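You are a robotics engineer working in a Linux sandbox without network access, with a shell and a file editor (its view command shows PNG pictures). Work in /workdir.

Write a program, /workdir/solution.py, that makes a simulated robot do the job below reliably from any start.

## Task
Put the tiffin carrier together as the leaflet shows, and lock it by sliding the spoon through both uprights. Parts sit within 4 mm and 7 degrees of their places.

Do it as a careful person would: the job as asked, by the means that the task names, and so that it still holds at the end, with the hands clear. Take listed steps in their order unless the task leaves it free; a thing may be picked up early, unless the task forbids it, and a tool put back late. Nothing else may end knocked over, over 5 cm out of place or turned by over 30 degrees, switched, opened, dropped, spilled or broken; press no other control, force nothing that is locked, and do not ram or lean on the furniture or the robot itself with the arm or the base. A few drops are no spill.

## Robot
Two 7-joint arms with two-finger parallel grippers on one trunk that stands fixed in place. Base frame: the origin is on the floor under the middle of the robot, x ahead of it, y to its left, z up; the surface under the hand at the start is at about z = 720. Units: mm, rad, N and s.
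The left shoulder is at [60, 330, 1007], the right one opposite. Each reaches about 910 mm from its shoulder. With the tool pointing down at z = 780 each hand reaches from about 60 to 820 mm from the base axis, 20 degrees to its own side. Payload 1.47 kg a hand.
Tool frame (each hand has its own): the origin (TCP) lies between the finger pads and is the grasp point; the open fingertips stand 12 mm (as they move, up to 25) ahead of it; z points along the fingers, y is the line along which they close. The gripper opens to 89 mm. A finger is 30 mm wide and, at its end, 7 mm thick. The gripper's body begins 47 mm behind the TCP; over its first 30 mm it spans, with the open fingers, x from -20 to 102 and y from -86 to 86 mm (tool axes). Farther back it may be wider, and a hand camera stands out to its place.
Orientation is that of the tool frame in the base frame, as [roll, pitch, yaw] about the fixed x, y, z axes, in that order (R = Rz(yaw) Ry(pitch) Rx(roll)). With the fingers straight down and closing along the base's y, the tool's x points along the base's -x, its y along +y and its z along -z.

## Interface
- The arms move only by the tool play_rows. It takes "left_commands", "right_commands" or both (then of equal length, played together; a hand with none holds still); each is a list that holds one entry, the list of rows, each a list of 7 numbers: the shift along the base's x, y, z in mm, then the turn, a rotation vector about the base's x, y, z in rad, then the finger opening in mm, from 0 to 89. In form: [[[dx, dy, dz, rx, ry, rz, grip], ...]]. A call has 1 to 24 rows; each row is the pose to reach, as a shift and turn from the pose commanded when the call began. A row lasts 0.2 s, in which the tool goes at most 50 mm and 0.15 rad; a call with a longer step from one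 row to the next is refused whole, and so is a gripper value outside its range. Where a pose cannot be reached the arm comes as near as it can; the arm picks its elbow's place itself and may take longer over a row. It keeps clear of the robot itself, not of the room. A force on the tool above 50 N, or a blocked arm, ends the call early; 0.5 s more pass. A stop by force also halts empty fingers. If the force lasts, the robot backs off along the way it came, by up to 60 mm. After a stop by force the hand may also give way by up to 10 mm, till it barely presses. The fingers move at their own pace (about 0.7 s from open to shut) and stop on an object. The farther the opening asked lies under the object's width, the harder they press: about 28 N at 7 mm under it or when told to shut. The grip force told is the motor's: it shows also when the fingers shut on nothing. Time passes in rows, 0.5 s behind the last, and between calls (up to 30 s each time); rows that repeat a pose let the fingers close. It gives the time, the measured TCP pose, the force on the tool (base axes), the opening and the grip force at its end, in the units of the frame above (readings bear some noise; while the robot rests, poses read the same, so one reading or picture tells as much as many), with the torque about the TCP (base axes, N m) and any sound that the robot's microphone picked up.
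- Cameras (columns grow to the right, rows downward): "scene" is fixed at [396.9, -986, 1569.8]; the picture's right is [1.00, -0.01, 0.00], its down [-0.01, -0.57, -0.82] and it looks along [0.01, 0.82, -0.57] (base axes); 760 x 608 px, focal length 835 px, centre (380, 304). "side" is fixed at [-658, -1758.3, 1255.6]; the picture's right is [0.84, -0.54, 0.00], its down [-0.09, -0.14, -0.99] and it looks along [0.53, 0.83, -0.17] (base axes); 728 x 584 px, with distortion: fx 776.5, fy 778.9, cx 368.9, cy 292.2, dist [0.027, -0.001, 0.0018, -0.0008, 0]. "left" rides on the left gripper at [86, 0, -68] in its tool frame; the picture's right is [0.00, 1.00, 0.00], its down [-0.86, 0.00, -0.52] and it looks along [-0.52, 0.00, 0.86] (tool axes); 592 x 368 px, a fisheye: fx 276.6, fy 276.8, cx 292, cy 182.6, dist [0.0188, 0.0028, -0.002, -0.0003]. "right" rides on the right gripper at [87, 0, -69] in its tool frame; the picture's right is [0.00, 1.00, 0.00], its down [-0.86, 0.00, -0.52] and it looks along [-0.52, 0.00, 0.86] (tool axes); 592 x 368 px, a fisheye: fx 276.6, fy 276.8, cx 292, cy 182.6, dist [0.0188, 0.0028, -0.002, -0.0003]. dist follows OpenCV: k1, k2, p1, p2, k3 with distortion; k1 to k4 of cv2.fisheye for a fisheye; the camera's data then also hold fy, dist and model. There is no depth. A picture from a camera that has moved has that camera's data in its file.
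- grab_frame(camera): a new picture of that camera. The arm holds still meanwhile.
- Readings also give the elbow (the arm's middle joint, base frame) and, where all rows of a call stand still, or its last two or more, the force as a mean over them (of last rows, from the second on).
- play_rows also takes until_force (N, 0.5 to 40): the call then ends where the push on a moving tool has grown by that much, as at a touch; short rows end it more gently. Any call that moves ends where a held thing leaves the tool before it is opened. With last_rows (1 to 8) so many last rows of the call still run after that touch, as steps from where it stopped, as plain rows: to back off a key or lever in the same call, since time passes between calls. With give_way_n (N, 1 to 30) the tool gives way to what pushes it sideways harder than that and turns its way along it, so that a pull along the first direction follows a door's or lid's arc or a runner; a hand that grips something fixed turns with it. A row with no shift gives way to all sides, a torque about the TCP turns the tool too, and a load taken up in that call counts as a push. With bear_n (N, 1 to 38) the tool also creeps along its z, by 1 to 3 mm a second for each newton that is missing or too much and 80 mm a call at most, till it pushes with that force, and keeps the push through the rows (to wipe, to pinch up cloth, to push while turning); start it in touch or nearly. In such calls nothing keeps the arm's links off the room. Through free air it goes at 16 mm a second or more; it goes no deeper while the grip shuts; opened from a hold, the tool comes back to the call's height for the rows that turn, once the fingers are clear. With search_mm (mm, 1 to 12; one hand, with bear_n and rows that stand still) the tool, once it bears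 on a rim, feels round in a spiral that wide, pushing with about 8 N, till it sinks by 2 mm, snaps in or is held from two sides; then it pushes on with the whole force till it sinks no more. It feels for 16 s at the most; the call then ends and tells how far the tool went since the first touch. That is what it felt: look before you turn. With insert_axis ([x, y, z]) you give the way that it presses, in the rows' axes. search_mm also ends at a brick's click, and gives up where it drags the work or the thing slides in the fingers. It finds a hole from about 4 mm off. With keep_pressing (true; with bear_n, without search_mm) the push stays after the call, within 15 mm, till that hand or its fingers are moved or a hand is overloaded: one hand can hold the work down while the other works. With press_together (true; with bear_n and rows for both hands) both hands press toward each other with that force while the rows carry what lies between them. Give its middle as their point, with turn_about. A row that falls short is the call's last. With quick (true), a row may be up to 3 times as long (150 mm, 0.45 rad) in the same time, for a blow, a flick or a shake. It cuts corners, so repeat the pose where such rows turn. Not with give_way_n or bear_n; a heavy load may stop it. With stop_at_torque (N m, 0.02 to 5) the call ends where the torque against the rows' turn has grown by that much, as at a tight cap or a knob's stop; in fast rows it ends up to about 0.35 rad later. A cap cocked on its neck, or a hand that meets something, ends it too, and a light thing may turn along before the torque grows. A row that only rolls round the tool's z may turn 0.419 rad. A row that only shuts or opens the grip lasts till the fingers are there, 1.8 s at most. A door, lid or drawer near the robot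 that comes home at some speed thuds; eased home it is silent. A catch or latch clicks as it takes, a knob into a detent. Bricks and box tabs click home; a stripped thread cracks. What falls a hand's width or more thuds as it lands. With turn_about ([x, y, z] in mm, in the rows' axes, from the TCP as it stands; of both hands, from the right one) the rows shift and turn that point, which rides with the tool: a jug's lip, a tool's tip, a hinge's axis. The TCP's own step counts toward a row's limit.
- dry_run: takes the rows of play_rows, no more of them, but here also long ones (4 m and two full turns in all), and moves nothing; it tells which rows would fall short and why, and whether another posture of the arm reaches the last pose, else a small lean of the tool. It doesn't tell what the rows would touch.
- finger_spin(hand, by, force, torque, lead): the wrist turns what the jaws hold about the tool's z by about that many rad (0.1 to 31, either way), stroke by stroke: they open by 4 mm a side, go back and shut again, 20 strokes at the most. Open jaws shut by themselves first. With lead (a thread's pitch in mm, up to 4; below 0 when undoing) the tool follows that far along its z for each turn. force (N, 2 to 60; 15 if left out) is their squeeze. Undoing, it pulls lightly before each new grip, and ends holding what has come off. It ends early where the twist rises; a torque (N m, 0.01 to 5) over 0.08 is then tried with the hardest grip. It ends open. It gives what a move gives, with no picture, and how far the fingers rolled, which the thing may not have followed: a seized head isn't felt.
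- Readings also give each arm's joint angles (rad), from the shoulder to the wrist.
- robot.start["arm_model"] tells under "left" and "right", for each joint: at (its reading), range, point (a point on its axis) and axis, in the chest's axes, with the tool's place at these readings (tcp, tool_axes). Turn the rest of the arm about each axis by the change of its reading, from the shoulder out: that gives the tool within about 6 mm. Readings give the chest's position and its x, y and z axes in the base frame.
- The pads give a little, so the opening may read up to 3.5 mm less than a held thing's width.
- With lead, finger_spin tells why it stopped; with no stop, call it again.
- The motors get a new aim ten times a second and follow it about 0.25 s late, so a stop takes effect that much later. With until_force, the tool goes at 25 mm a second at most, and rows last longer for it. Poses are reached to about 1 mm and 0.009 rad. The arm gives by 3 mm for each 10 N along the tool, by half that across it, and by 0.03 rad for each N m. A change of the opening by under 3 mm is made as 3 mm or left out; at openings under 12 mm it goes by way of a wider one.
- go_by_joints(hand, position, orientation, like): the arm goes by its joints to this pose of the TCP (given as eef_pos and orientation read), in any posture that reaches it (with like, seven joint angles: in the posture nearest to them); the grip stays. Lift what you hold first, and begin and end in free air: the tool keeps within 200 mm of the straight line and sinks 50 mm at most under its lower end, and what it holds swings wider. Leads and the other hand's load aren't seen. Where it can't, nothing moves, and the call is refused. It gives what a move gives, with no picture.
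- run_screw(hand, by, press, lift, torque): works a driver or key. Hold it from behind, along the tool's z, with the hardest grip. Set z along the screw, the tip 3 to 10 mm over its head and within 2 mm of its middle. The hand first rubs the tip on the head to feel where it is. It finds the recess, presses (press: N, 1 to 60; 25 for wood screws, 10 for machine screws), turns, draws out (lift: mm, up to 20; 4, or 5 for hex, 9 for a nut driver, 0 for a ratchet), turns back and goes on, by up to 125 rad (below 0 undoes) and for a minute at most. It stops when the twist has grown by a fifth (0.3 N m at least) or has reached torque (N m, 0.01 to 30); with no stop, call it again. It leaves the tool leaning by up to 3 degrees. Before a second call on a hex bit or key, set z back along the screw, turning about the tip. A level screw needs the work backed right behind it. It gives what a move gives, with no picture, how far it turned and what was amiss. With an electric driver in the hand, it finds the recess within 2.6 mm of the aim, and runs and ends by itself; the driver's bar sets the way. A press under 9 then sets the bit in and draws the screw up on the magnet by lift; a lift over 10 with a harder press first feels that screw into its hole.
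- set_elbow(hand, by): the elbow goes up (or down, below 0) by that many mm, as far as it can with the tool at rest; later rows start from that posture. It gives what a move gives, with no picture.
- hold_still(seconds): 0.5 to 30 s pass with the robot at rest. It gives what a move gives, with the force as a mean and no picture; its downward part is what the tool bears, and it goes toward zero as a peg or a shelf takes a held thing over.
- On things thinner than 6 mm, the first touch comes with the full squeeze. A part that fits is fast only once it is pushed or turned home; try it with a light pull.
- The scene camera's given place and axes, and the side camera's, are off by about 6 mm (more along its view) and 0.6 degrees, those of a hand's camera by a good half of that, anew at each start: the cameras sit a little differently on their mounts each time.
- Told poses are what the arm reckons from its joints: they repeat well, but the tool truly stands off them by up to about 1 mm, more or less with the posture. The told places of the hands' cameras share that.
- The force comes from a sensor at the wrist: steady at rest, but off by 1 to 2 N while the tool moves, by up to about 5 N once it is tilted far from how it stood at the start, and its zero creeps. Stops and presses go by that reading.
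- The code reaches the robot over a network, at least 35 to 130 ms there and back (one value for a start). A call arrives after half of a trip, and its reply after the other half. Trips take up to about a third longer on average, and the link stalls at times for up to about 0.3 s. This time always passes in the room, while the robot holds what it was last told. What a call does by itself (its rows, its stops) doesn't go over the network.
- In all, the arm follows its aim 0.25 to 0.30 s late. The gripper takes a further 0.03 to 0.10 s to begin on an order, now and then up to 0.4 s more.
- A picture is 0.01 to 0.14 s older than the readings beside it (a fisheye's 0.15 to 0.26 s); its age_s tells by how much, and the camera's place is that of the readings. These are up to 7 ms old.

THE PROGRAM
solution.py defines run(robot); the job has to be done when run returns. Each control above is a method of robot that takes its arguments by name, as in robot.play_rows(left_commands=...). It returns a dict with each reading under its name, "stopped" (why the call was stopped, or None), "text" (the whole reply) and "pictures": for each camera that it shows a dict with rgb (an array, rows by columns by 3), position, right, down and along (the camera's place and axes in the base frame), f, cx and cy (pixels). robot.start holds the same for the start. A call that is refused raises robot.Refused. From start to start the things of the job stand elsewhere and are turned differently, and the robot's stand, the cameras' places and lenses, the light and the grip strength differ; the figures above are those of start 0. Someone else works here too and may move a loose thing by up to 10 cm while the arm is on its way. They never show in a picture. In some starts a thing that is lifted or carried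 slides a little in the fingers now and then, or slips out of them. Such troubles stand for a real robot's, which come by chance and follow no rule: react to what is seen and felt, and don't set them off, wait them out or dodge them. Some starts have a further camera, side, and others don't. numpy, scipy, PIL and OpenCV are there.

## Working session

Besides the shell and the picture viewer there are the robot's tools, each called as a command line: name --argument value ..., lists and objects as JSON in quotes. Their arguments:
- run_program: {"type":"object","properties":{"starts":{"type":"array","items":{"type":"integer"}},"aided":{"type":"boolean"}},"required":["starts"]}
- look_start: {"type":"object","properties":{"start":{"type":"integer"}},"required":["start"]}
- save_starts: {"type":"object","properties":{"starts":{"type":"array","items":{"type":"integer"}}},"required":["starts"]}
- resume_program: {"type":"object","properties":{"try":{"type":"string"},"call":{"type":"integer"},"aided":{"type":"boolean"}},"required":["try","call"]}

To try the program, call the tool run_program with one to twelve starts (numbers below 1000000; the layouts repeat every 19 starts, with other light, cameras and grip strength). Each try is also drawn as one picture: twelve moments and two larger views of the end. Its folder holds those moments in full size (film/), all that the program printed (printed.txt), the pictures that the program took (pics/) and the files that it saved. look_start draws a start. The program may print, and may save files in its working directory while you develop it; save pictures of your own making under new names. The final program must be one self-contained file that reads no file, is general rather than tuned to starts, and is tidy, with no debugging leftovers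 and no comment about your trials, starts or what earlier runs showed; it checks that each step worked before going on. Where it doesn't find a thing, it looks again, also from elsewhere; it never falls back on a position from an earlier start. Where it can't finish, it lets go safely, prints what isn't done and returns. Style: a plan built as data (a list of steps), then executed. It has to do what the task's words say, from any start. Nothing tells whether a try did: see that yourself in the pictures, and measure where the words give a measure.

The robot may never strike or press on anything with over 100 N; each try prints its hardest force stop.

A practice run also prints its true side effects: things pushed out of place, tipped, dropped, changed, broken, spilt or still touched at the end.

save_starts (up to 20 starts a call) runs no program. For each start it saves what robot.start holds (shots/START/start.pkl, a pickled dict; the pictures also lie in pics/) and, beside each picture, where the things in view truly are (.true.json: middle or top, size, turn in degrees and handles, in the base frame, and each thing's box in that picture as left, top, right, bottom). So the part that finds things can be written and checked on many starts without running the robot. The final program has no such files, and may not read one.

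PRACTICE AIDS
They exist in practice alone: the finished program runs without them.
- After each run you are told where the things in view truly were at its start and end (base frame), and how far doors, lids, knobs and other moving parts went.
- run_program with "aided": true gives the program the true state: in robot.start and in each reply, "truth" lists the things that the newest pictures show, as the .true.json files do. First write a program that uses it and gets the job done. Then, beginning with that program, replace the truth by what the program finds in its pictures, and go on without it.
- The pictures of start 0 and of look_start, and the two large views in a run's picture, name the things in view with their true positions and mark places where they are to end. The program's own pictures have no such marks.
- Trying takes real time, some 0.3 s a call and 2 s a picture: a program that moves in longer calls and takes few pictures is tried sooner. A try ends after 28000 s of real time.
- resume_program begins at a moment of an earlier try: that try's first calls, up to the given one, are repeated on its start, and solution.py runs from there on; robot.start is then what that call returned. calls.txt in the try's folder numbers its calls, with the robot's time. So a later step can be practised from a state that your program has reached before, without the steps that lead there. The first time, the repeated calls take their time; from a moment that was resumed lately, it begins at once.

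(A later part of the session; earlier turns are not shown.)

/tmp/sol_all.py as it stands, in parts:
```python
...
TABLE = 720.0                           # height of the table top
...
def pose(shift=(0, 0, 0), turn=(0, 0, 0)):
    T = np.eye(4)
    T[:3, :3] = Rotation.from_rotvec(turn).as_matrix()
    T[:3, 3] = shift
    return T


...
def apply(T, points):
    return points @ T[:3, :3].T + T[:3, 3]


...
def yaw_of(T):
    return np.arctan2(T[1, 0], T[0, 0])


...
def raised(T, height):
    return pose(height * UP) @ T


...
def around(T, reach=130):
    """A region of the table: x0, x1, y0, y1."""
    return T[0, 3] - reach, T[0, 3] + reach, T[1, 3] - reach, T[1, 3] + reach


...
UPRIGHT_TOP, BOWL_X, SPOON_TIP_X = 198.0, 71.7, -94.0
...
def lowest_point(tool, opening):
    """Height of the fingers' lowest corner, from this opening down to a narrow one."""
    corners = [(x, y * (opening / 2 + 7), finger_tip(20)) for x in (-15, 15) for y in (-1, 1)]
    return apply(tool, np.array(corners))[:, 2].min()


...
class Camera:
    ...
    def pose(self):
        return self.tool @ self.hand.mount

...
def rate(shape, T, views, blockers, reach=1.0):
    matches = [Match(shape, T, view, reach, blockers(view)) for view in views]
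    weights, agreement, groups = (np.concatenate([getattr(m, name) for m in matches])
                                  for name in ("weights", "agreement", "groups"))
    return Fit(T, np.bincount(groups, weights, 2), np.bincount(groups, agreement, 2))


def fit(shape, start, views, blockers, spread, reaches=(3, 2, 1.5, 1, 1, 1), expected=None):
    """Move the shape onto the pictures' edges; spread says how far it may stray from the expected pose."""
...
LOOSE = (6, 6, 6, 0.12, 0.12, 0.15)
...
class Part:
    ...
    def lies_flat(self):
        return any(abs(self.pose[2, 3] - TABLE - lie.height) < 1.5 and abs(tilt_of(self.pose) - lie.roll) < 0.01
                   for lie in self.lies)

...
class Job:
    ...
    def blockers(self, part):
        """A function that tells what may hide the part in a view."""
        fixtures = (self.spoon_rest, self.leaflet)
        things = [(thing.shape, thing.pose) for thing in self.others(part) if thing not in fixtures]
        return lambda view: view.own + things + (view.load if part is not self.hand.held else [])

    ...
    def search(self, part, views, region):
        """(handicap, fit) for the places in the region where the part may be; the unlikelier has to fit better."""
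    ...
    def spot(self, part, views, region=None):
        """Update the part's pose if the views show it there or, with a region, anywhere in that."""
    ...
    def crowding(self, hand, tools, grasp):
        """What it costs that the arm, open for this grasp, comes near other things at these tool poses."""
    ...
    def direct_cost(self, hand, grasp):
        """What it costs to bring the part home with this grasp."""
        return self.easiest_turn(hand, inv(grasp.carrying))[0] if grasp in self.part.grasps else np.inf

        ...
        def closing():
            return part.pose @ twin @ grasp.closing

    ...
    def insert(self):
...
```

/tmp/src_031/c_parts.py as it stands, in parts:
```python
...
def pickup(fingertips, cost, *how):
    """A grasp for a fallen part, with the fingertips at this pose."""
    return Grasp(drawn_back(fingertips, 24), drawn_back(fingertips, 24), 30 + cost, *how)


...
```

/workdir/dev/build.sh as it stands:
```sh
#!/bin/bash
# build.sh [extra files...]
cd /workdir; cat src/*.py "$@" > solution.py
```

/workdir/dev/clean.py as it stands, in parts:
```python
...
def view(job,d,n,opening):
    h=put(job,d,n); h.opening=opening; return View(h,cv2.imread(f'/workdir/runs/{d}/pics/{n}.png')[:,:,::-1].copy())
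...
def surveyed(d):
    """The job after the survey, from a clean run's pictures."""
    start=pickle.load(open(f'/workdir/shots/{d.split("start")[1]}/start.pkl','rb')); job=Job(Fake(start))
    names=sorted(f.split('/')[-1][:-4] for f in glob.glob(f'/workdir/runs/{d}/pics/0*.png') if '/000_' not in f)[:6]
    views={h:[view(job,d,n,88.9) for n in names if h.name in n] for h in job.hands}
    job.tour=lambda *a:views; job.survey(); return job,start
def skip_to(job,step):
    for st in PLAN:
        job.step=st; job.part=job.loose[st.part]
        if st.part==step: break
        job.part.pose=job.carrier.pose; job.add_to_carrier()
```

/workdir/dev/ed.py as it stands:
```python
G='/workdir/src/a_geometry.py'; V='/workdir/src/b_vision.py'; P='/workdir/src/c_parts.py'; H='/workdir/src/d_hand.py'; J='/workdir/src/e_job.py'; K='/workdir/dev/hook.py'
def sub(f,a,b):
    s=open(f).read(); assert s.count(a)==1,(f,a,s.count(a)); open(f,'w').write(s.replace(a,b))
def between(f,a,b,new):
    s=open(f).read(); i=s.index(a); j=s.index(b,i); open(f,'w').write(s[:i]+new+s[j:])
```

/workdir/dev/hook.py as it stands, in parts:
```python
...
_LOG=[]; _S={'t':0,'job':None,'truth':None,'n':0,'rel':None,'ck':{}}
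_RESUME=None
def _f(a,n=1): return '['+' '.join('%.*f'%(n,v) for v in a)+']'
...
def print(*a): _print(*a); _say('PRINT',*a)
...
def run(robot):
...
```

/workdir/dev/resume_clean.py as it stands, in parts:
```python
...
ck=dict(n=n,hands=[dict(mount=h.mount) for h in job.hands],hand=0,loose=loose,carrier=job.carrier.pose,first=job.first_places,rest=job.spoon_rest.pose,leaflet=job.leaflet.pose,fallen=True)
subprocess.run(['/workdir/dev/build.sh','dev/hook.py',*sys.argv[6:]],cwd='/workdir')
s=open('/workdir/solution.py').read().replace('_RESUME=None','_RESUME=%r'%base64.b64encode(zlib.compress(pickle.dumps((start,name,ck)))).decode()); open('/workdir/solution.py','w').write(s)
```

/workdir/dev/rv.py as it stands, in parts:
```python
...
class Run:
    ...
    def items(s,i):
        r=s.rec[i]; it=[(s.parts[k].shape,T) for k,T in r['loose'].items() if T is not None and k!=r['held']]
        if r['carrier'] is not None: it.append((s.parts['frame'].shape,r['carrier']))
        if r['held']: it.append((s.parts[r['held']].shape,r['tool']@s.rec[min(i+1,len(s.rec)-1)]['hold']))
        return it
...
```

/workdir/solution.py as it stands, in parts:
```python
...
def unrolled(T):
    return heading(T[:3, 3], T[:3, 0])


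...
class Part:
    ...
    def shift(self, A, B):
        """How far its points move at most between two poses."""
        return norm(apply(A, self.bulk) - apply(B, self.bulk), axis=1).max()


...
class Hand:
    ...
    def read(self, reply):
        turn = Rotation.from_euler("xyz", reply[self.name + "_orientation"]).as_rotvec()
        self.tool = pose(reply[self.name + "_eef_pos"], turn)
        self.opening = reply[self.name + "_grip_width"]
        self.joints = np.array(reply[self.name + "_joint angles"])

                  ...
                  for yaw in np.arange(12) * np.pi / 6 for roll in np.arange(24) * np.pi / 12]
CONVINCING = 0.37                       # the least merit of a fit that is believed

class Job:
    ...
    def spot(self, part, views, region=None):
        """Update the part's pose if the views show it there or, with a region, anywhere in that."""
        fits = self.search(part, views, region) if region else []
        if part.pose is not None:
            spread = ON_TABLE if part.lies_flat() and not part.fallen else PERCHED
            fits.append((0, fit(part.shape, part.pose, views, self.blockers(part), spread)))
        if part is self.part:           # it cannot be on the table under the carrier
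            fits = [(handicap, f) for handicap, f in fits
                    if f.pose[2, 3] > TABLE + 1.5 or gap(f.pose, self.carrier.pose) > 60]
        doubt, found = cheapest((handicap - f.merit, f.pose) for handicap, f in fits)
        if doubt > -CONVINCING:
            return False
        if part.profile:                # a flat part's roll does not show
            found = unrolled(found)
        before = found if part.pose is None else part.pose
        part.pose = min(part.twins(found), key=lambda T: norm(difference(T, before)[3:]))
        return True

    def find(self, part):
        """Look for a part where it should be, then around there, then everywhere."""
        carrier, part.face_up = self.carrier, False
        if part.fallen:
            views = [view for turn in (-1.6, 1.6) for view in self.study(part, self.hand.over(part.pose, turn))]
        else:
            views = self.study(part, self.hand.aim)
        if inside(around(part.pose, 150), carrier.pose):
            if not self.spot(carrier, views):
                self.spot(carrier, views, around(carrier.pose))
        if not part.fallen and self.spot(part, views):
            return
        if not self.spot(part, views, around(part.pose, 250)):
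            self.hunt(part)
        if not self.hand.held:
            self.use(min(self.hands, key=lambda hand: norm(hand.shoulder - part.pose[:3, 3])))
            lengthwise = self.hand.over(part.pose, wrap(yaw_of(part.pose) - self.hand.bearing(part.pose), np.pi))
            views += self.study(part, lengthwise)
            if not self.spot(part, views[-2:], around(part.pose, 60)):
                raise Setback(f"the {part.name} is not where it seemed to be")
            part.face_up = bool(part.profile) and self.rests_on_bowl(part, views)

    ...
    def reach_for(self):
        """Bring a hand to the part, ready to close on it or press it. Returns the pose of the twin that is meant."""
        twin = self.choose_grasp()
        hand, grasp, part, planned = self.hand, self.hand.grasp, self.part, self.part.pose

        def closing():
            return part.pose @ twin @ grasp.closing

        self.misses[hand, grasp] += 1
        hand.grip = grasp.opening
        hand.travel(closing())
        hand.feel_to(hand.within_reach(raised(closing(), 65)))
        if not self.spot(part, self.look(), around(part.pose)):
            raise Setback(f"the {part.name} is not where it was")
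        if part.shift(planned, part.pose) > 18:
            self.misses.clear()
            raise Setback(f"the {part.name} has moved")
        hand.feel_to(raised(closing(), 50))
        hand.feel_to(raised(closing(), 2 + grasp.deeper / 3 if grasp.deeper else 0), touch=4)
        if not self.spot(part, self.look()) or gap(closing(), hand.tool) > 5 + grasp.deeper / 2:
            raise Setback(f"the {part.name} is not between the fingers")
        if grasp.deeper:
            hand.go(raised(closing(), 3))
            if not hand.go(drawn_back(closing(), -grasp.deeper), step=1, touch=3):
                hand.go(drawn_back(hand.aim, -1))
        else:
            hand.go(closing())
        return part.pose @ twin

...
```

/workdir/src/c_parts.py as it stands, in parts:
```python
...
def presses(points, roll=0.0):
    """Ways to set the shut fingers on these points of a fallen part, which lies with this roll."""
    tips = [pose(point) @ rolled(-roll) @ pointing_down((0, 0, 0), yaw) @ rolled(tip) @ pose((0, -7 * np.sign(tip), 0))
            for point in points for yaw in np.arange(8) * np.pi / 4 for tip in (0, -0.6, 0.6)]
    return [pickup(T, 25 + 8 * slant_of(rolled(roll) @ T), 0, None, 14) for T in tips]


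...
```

View /tmp/a.png

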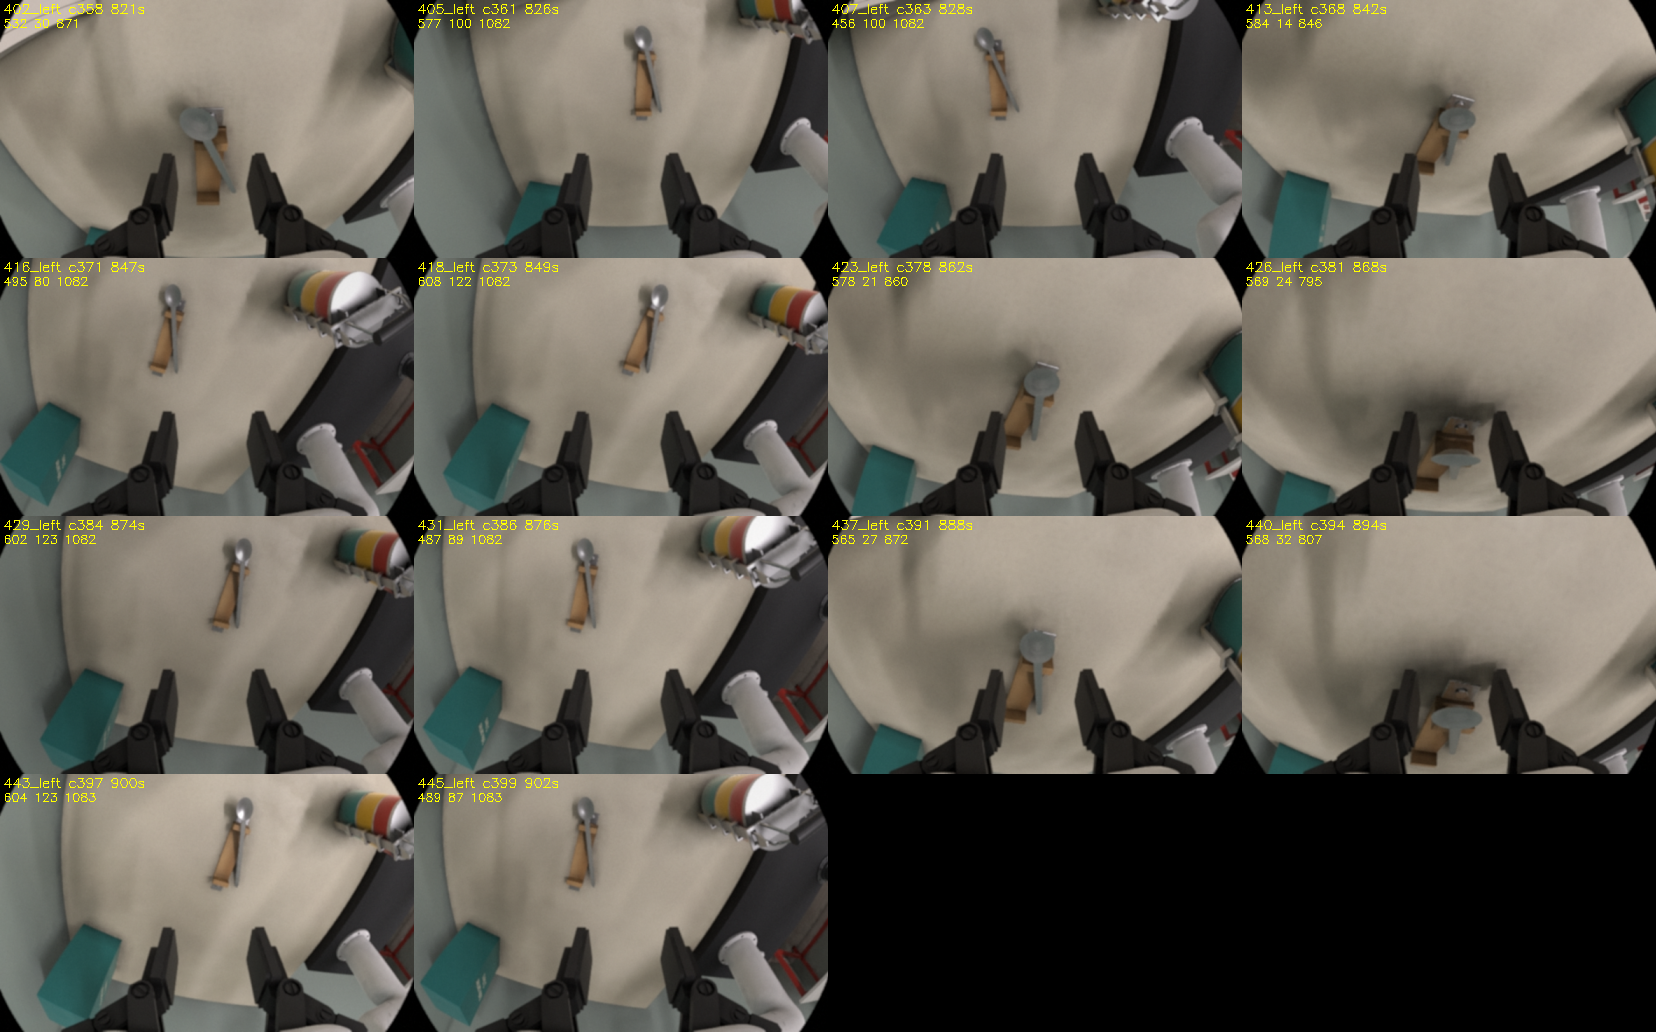

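```bash
cd /workdir && cat > dev/t_205.py <<'E'
import sys; sys.path.insert(0,'/workdir/dev')
from clean import *
import sol_all
d='033_start205'; job,start=surveyed(d); skip_to(job,'spoon'); part=job.part
def show(tag,r,views):
    f=rate(part.shape,part.pose,views,job.blockers(part))
    print(tag,r,part.pose[:3,3],'yaw %.1f pitch %.1f'%(np.degrees(yaw_of(part.pose)),np.degrees(np.arcsin(part.pose[2,0]))),'bowl',apply(part.pose,np.array([BOWL_X,0,0])),'merit %.2f'%f.merit,f.shown,f.confirmed,'flat',part.lies_flat())
show('survey',True,[view(job,d,'402_left',46)])
seq=[('near',['402']),('far',['405','407']),('near',['413']),('far',['416','418']),('near',['423']),('close',['426']),('far',['429','431']),('near',['437']),('close',['440']),('far',['443','445'])]
for kind,ns in seq:
    views=[view(job,d,n+'_left',46) for n in ns]
    r=job.spot(part,views,around(part.pose)) if kind=='near' else job.spot(part,views)
    show(kind+str(ns),r,views)
    if kind=='far':
        keep=part.pose
        for h,f in job.search(part,views,around(part.pose,100)): print('      search',h,'%.2f'%f.merit,f.pose[:3,3],'pitch %.1f'%np.degrees(np.arcsin(f.pose[2,0])))
        f=fit(part.shape,part.pose,views,job.blockers(part),LOOSE); print('      loose %.2f'%f.merit,f.pose[:3,3],'pitch %.1f'%np.degrees(np.arcsin(f.pose[2,0])))
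views=[view(job,d,n+'_left',46) for k,ns in seq for n in ns]
T=part.pose
for _ in range(4): T=fit(part.shape,T,views,job.blockers(part),LOOSE,(5,3,2,1.5,1,1)).pose
part.pose=T; show('all',True,views)
for v,n in zip(views,[n for k,ns in seq for n in ns]): f=rate(part.shape,T,[v],job.blockers(part)); print(n,'%.2f'%f.merit,f.shown,f.confirmed)
E
python dev/t_205.py
```

```text
survey True [529.2  201.21 745.6 ] yaw -89.6 pitch 0.0 bowl [529.66 129.51 745.6 ] merit 0.09 [83.9  47.08] [4.58 5.16] flat True
near['402'] False [529.2  201.21 745.6 ] yaw -89.6 pitch 0.0 bowl [529.66 129.51 745.6 ] merit 0.09 [83.9  47.08] [4.58 5.16] flat True
far['405', '407'] False [529.2  201.21 745.6 ] yaw -89.6 pitch 0.0 bowl [529.66 129.51 745.6 ] merit 0.14 [173.88  54.68] [21.26  7.92] flat True
      search 0.01 0.40 [516.56 191.18 745.6 ] pitch 0.0
      search 0.01 0.44 [515.54 193.18 722.5 ] pitch -0.0
      search 0.05 0.73 [518.37 189.61 740.08] pitch 11.6
      loose 0.16 [527.77 201.89 747.78] pitch -0.8
near['413'] False [529.2  201.21 745.6 ] yaw -89.6 pitch 0.0 bowl [529.66 129.51 745.6 ] merit 0.10 [61.54 42.44] [5.25 3.34] flat True
far['416', '418'] False [529.2  201.21 745.6 ] yaw -89.6 pitch 0.0 bowl [529.66 129.51 745.6 ] merit 0.15 [174.47  54.53] [22.38  8.23] flat True
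      search 0.01 0.47 [518.86 191.95 745.6 ] pitch 0.0
      search 0.01 0.31 [549.2  199.87 722.5 ] pitch -0.0
      search 0.05 0.72 [518.15 189.44 739.17] pitch 11.6
      loose 0.15 [527.92 200.21 743.37] pitch 2.1
near['423'] True [516.96 197.62 745.6 ] yaw -73.8 pitch 0.0 bowl [536.97 128.77 745.6 ] merit 0.42 [73.13 44.24] [33.33 17.37] flat True
close['426'] False [516.96 197.62 745.6 ] yaw -73.8 pitch 0.0 bowl [536.97 128.77 745.6 ] merit 0.16 [46.48 42.59] [9.1 5. ] flat True
far['429', '431'] True [519.02 191.8  745.6 ] yaw -74.6 pitch 0.0 bowl [538.09 122.69 745.6 ] merit 0.47 [177.56  55.09] [77.48 28.41] flat True
      search 0.01 0.48 [519.12 191.5  745.6 ] pitch 0.0
      search 0.01 0.30 [548.99 198.98 722.5 ] pitch -0.0
      search 0.05 0.73 [518.24 189.13 738.09] pitch 11.2
      loose 0.50 [519.2  191.32 745.74] pitch 1.9
near['437'] True [516.63 196.06 745.6 ] yaw -72.7 pitch 0.0 bowl [538.01 127.62 745.6 ] merit 0.38 [72.12 46.03] [31.09 15.6 ] flat True
close['440'] False [516.63 196.06 745.6 ] yaw -72.7 pitch 0.0 bowl [538.01 127.62 745.6 ] merit 0.17 [46.4  46.74] [14.    4.49] flat True
far['443', '445'] True [518.91 192.11 745.6 ] yaw -74.5 pitch 0.0 bowl [538.12 123.04 745.6 ] merit 0.46 [176.95  55.  ] [78.3  27.06] flat True
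      search 0.01 0.46 [518.99 191.95 745.6 ] pitch 0.0
      search 0.01 0.44 [514.54 190.97 722.5 ] pitch -0.0
      search 0.05 0.71 [518.41 189.49 739.47] pitch 11.5
      loose 0.50 [519.04 191.63 745.46] pitch 3.3
all True [519.2  191.27 746.97] yaw -73.7 pitch 4.1 bowl [539.33 122.64 752.13] merit 0.41 [1056.37  485.91] [380.83 237.12] flat False
402 0.17 [83.52 47.62] [ 8.7  16.94]
405 0.60 [85.04 28.12] [44.68 20.91]
407 0.32 [88.14 27.49] [20.95 13.39]
413 0.38 [58.5  42.03] [23.61 15.29]
416 0.33 [85.23 27.9 ] [19.41 15.72]
418 0.65 [86.06 27.8 ] [52.35 20.6 ]
423 0.49 [68.17 44.35] [32.73 22.42]
426 0.17 [37.62 39.52] [5.47 6.4 ]
429 0.65 [86.57 27.95] [52.44 21.02]
431 0.29 [86.72 27.97] [15.88 16.9 ]
437 0.34 [67.48 46.05] [18.63 19.32]
440 0.28 [50.59 43.29] [14.24 11.58]
443 0.66 [86.4  27.89] [52.7  21.44]
445 0.32 [86.35 27.94] [19.02 15.19]
```

```bash
cd /workdir && grep -l -E "spoon (has moved|is not where it was)" runs/0{14,16,20,21,22,26,27,31,32,33}_*/printed.txt; PYTHONPATH=dev:$PYTHONPATH python - <<'E'
from ed import *
sub(J,"""        if part.profile:                # a flat part's roll does not show
            found = unrolled(found)
        before = found if part.pose is None else part.pose
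""","""        before = found if part.pose is None else part.pose
        if part.profile:                # a flat part's roll does not show; what has moved it may have turned it over
            found = unrolled(found)
            part.fallen |= part is self.part and part.shift(before, found) > MOVED
""")
sub(J,"if not part.fallen and self.spot(part, views):","if not (part.fallen or self.misses) and self.spot(part, views):")
sub(J,"if part.shift(planned, part.pose) > 18:","if part.shift(planned, part.pose) > MOVED:")
sub(J,"""CONVINCING = 0.37 ""","""MOVED = 18                              # the least shift of a part that is no error of the pictures
CONVINCING = 0.37 """)
E
sed -n 345,358p runs/033_start205/calls.txt
cat > dev/resume_rest.py <<'E'
# usage: resume_rest.py RUN CALL: resumes a clean run at the spoon's step, the spoon believed to be on its rest
import sys,zlib,base64,subprocess; sys.path.insert(0,'/workdir/dev')
from clean import *
d,n=sys.argv[1],int(sys.argv[2]); job,start=surveyed(d)
start=dict(start); start['pictures']={k:{**p,'rgb':np.zeros_like(p['rgb'])} for k,p in start['pictures'].items() if k in('left','right')}
ck=dict(n=n,hands=[dict(mount=h.mount) for h in job.hands],hand=0,loose={'spoon':job.loose['spoon'].pose},carrier=job.carrier.pose,first=job.first_places,rest=job.spoon_rest.pose,leaflet=job.leaflet.pose)
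subprocess.run(['/workdir/dev/build.sh','dev/hook.py'],cwd='/workdir')
s=open('/workdir/solution.py').read().replace('_RESUME=None','_RESUME=%r'%base64.b64encode(zlib.compress(pickle.dumps((start,'spoon',ck)))).decode()); open('/workdir/solution.py','w').write(s)
E
sleep 1; python dev/resume_rest.py 033_start205 352
```

```text
runs/021_start128/printed.txt
runs/027_start172/printed.txt
runs/033_start205/printed.txt
345 792.8 s play_rows
346 794.3 s play_rows
347 796.9 s play_rows
348 798.6 s play_rows
349 800.7 s play_rows
350 800.8 s grab_frame
351 803.5 s play_rows
352 803.7 s grab_frame
353 804.7 s dry_run
354 809.8 s play_rows
355 810.7 s play_rows
356 815.7 s play_rows
357 820.6 s play_rows
358 820.7 s grab_frame
```

resume_program --try "033_start205" --call 352 --aided true

```text
start 205: the program ran to its end; ended at 1130 s after 148 calls; force stops 0; side effects: none; picture: runs/035_start205/film.png
truly, at the start (base frame, mm): tiffin frame middle [304.0, 20.0, 819.0], turned 55.0 degrees; deep tiffin tin middle [310.0, 226.0, 751.0], turned -17.0 degrees; medium tiffin tin middle [536.0, -300.0, 746.0], turned 96.0 degrees; shallow tiffin tin middle [568.0, 404.0, 741.0], turned -49.0 degrees; tiffin lid middle [357.0, -195.0, 733.0], turned 8.0 degrees; tiffin handle middle [477.0, -42.0, 756.0], turned -99.0 degrees; tiffin spoon middle [530.0, 201.0, 744.0], turned -90.0 degrees; leaflet middle [741.0, -165.0, 853.0], turned -83.0 degrees
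truly, at the end (base frame, mm): tiffin frame middle [304.0, 20.0, 819.0], turned 54.0 degrees; deep tiffin tin middle [304.0, 21.0, 755.0], turned -126.0 degrees; medium tiffin tin middle [304.0, 22.0, 806.0], turned 54.0 degrees; shallow tiffin tin middle [304.0, 22.0, 847.0], turned -126.0 degrees; tiffin lid middle [304.0, 20.0, 875.0], turned 1.0 degrees; tiffin handle middle [303.0, 20.0, 907.0], turned -126.0 degrees; tiffin spoon middle [314.0, 35.0, 894.0], turned 54.0 degrees
Setback: the spoon has moved.
The spoon is in place.
```

```bash
cd /workdir && grep -B3 -E "spoon (has moved|is not where it was)" runs/021_start128/log.txt | cut -c1-260 | head -12
```

```text
grep: runs/021_start128/log.txt: No such file or directory
```

```bash
cd /workdir && grep -E "===|PRINT|spot spoon|let go" runs/035_start205/log.txt | sed -E 's/ [0-9]:0\.[0-9]+\[[^]]*\][0-9]+//g' | cut -c1-190; cat runs/021_start128/printed.txt | tail -12
```

```text
353 0s === grasp spoon left [77.3 0.0 6.0] [-0.15 -0.00 -0.99] [0.99 -0.00 -0.15] twin 0
358 820s spot spoon [0] True last 0.10[0.06 0.16]120 [515.3 194.7 745.6] -68.8 err [-3.7 5.7 6.0] yaw 3.2 tilt 0.0/12
358 820s PRINT Setback: the spoon has moved.
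368 838s spot spoon [1, 2, 3, 4] True last 0.59[0.52 0.67]471 [518.6 189.2 740.0] -72.2 err [-0.3 -0.1 0.4] yaw -0.2 tilt 10.6/12
373 855s spot spoon [5, 6] True last 0.70[0.68 0.69]212 [519.4 189.0 739.6] -72.3 err [0.5 -0.3 -0.0] yaw -0.3 tilt 11.6/12
373 855s === face up False 0.69[0.65 0.71]679 rim 33.4 err [0.5 -0.3 -0.0] yaw -0.3 tilt 11.6/12
375 861s === grasp spoon right [71.7 0.0 25.0] [0.00 -0.00 -1.00] [0.71 0.71 0.00] twin 0
379 876s spot spoon [7] True last 0.73[0.73 0.70]146 [518.7 189.6 739.6] -72.4 err [-0.3 0.3 0.0] yaw -0.4 tilt 11.1/12
382 882s spot spoon [8] True  last 0.73[0.62 0.79]72 [518.5 189.1 739.7] -72.1 err [-0.4 -0.2 0.1] yaw -0.1 tilt 11.5/12
387 896s === dragged to [420.0 180.0 739.7] err [-102.9 -5.3 -5.9] yaw 9.9 tilt 11.5/0
397 912s spot spoon [9, 10, 11, 12] True last 0.08[0.08 0.07]472 [522.3 184.2 745.6] -82.8 err [-0.7 -0.8 -0.0] yaw -0.8 tilt 0.0/0
402 933s spot spoon [13, 14] True last 0.72[0.71 0.70]230 [523.2 184.3 744.6] -82.3 err [0.2 -0.7 -1.0] yaw -0.3 tilt 0.4/0
402 933s === face up False 0.67[0.68 0.65]595 rim 22.9 err [0.2 -0.7 -1.0] yaw -0.3 tilt 0.4/0
404 938s === grasp spoon right [-30.0 -0.0 25.0] [0.00 0.00 -1.00] [-1.00 0.00 0.00] twin 0
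408 953s spot spoon [15] True last 0.70[0.76 0.60]167 [522.5 184.6 745.5] -82.2 err [-0.5 -0.4 -0.1] yaw -0.2 tilt 0.3/0
411 959s spot spoon [16] True  last 0.57[0.73 0.42]170 [522.7 184.8 746.4] -82.3 err [-0.3 -0.2 0.8] yaw -0.3 tilt 0.3/0
421 981s === meet True ('right', '[510 -142 1098]', 'z', '[-0.35 0.62 -0.71]', 'x', '[0.87 0.49 0.00]') ('left', '[397 -108 1168]', 'z', '[0.36 -0.61 -0.70]', 'x', '[-0.87 -0.50 -0.00]')
424 987s === side ['0.70[0.61 0.75]101', '0.26[0.43 0.14]100'] err [0.0 -0.2 0.2] yaw 0.2 tilt 45.1/45
424 987s === put down False [522.7 184.8 746.4]
430 1002s === meet True ('right', '[480 -180 1103]', 'z', '[-0.00 -0.01 -1.00]', 'x', '[-0.00 -1.00 0.01]') ('left', '[480 -30 1180]', 'z', '[0.00 -0.41 -0.91]', 'x', '[-0.00 0.91 -0.41]')
442 1022s === handed over True left err [-0.1 -0.3 -0.1] yaw -0.3 tilt 0.3/0
489 1106s let go [17.7 0.1 177.9] TRULY [18.0 0.7 178.6] yaw 0 tilt 0
498 1123s spot spoon [41, 42] True  last 0.59[0.47 0.76]302 [313.8 35.7 896.3] 54.4 err [-0.2 0.7 0.7] yaw 0.4 tilt 0.2/0
498 1123s PRINT The spoon is in place.
Setback: the deep tin has left the fingers.
The deep tin is in place.
The medium tin is in place.
The shallow tin is in place.
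The lid is in place.
Setback: the handle has left the fingers.
The handle is in place.
Setback: the spoon has moved.
Setback: the spoon has moved.
Setback: the spoon has left the fingers.
The spoon is in place.
```

```bash
cd /workdir && grep -E "^37[3-5] " runs/035_start205/log.txt | cut -c1-250; cat > dev/t_205b.py <<'E'
import sys; sys.path.insert(0,'/workdir/dev')
from clean import *
import sol_all
d='033_start205'; job,start=surveyed(d); skip_to(job,'spoon'); part=job.part
R=Run('035_start205'); part.pose=R.rec[7]['loose']['spoon']; part.fallen=True; print(part.pose)
for hand in job.hands:
  for g in part.pickups:
    tools = [raised(part.pose @ g.closing, height) for height in (0, 35, 70, 140, 210)]
    print(hand.name,g.closing[:3,3],g.closing[0,0].round(),'cost %.0f'%g.cost,'strain %.1f'%max(map(hand.strain,tools[:3])),'low %.1f'%(lowest_point(tools[0], g.opening)+g.deeper-TABLE),'crowd %.1f'%job.crowding(hand,tools,g))
for hand in job.hands: print(hand.name,'direct',job.direct_cost(hand,part.grasps[0]))
E
python dev/t_205b.py
```

```text
373 855s spot spoon [5, 6] True 1:0.46[0.43 0.46]229 1:0.44[0.44 0.41]217 5:0.70[0.68 0.70]212 0:0.70[0.68 0.69]212 last 0.70[0.68 0.69]212 [519.4 189.0 739.6] -72.3 err [0.5 -0.3 -0.0] yaw -0.3 tilt 11.6/12
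373 855s === face up False 0.69[0.65 0.71]679 rim 33.4 err [0.5 -0.3 -0.0] yaw -0.3 tilt 11.6/12
373 855s home spoon False [-280.50 174.61 0.95] TRULY [263.1 -74.6 19.6] yaw 54 tilt 12
375 861s === grasp spoon right [71.7 0.0 25.0] [0.00 -0.00 -1.00] [0.71 0.71 0.00] twin 0
[[  0.3    0.95  -0.06 519.35]
 [ -0.93   0.3    0.19 188.97]
 [  0.2    0.     0.98 739.56]
 [  0.     0.     0.     1.  ]]
left [-70.   0.  25.] 1.0 cost 38 strain 0.0 low 16.7 crowd inf
left [-70.  -0.  25.] -1.0 cost 35 strain 0.0 low 16.7 crowd inf
left [-50.   0.  25.] 1.0 cost 35 strain 0.0 low 20.7 crowd inf
left [-50.  -0.  25.] -1.0 cost 32 strain 0.0 low 20.7 crowd 18.7
left [-30.   0.  25.] 1.0 cost 33 strain 0.0 low 24.7 crowd 10.4
left [-30.  -0.  25.] -1.0 cost 30 strain 0.0 low 24.7 crowd 9.1
left [-10.   0.  25.] 1.0 cost 42 strain 0.0 low 28.7 crowd 4.9
left [-10.  -0.  25.] -1.0 cost 39 strain 0.0 low 28.7 crowd 4.5
left [10.  0. 25.] 1.0 cost 43 strain 0.0 low 32.8 crowd inf
left [10. -0. 25.] -1.0 cost 40 strain 0.0 low 32.8 crowd inf
left [30.  0. 25.] 1.0 cost 44 strain 0.0 low 36.8 crowd inf
left [30. -0. 25.] -1.0 cost 41 strain 0.0 low 36.8 crowd inf
right [-70.   0.  25.] 1.0 cost 38 strain inf low 16.7 crowd inf
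right [-70.  -0.  25.] -1.0 cost 35 strain inf low 16.7 crowd inf
right [-50.   0.  25.] 1.0 cost 35 strain inf low 20.7 crowd inf
right [-50.  -0.  25.] -1.0 cost 32 strain inf low 20.7 crowd 18.7
right [-30.   0.  25.] 1.0 cost 33 strain inf low 24.7 crowd 10.4
right [-30.  -0.  25.] -1.0 cost 30 strain inf low 24.7 crowd 9.1
right [-10.   0.  25.] 1.0 cost 42 strain inf low 28.7 crowd 4.9
right [-10.  -0.  25.] -1.0 cost 39 strain inf low 28.7 crowd 4.5
right [10.  0. 25.] 1.0 cost 43 strain inf low 32.8 crowd inf
right [10. -0. 25.] -1.0 cost 40 strain inf low 32.8 crowd inf
right [30.  0. 25.] 1.0 cost 44 strain 2.4 low 36.8 crowd inf
right [30. -0. 25.] -1.0 cost 41 strain 2.4 low 36.8 crowd inf
left direct 1.332395748397102
right direct 26.62697633017321
```

```bash
cd /workdir && PYTHONPATH=dev:$PYTHONPATH python - <<'E'
from ed import *
sub(P,"pickup(T, 25 + 8 * slant_of","pickup(T, 50 + 8 * slant_of")
E
python dev/resume_rest.py 033_start205 352
```

```text
(no output)
```

resume_program --try "033_start205" --call 352 --aided true

```text
start 205: the program ran to its end; ended at 1066 s after 121 calls; force stops 0; side effects: none; picture: runs/036_start205/film.png
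truly, at the start (base frame, mm): tiffin frame middle [304.0, 20.0, 819.0], turned 55.0 degrees; deep tiffin tin middle [310.0, 226.0, 751.0], turned -17.0 degrees; medium tiffin tin middle [536.0, -300.0, 746.0], turned 96.0 degrees; shallow tiffin tin middle [568.0, 404.0, 741.0], turned -49.0 degrees; tiffin lid middle [357.0, -195.0, 733.0], turned 8.0 degrees; tiffin handle middle [477.0, -42.0, 756.0], turned -99.0 degrees; tiffin spoon middle [530.0, 201.0, 744.0], turned -90.0 degrees; leaflet middle [741.0, -165.0, 853.0], turned -83.0 degrees
truly, at the end (base frame, mm): tiffin frame middle [304.0, 20.0, 819.0], turned 54.0 degrees; deep tiffin tin middle [304.0, 21.0, 755.0], turned -126.0 degrees; medium tiffin tin middle [303.0, 22.0, 806.0], turned 54.0 degrees; shallow tiffin tin middle [304.0, 22.0, 847.0], turned -126.0 degrees; tiffin lid middle [304.0, 20.0, 875.0], turned 1.0 degrees; tiffin handle middle [303.0, 20.0, 907.0], turned -126.0 degrees; tiffin spoon middle [314.0, 34.0, 894.0], turned 54.0 degrees
Setback: the spoon is not where it was.
The spoon is in place.
```

```bash
cd /workdir && grep -E "===" runs/036_start205/log.txt | cut -c1-110; dev/build.sh && awk 'length>120{print FILENAME": "FNR}' solution.py; diff dev/solution_032.py solution.py; cp solution.py dev/solution_037.py
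```

```text
353 0s === grasp spoon left [77.3 0.0 6.0] [-0.15 -0.00 -0.99] [0.99 -0.00 -0.15] twin 0
367 836s === face up False 0.72[0.70 0.71]429 rim 33.7 err [0.4 -0.0 -0.2] yaw -0.3 tilt 11.5/12
368 836s === grasp spoon left [-30.0 -0.0 25.0] [0.00 0.00 -1.00] [-1.00 0.00 0.00] twin 0
388 885s === meet True ('left', '[511 164 1104]', 'z', '[0.00 -0.71 -0.71]', 'x', '[1.00 0.00 -0.00]') ('right
392 892s === side ['0.63[0.62 0.59]97', '0.22[0.57 0.10]97'] err [-1.0 -1.4 -0.0] yaw -0.4 tilt 45.2/45
401 920s === put down True [529.2 201.2 745.6]
407 928s === grasp spoon left [77.3 0.0 6.0] [-0.15 -0.00 -0.99] [0.99 -0.00 -0.15] twin 0
781c781
<     return [pickup(T, 25 + 8 * slant_of(rolled(roll) @ T), 0, None, 14) for T in tips]
---
>     return [pickup(T, 50 + 8 * slant_of(rolled(roll) @ T), 0, None, 14) for T in tips]
1191a1192
> MOVED = 18                              # the least shift of a part that is no error of the pictures
1318,1319d1318
<         if part.profile:                # a flat part's roll does not show
<             found = unrolled(found)
1320a1320,1322
>         if part.profile:                # a flat part's roll does not show; what has moved it may have turned it over
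>             found = unrolled(found)
>             part.fallen |= part is self.part and part.shift(before, found) > MOVED
1334c1336
<         if not part.fallen and self.spot(part, views):
---
>         if not (part.fallen or self.misses) and self.spot(part, views):
1563c1565
<         if part.shift(planned, part.pose) > 18:
---
>         if part.shift(planned, part.pose) > MOVED:
```

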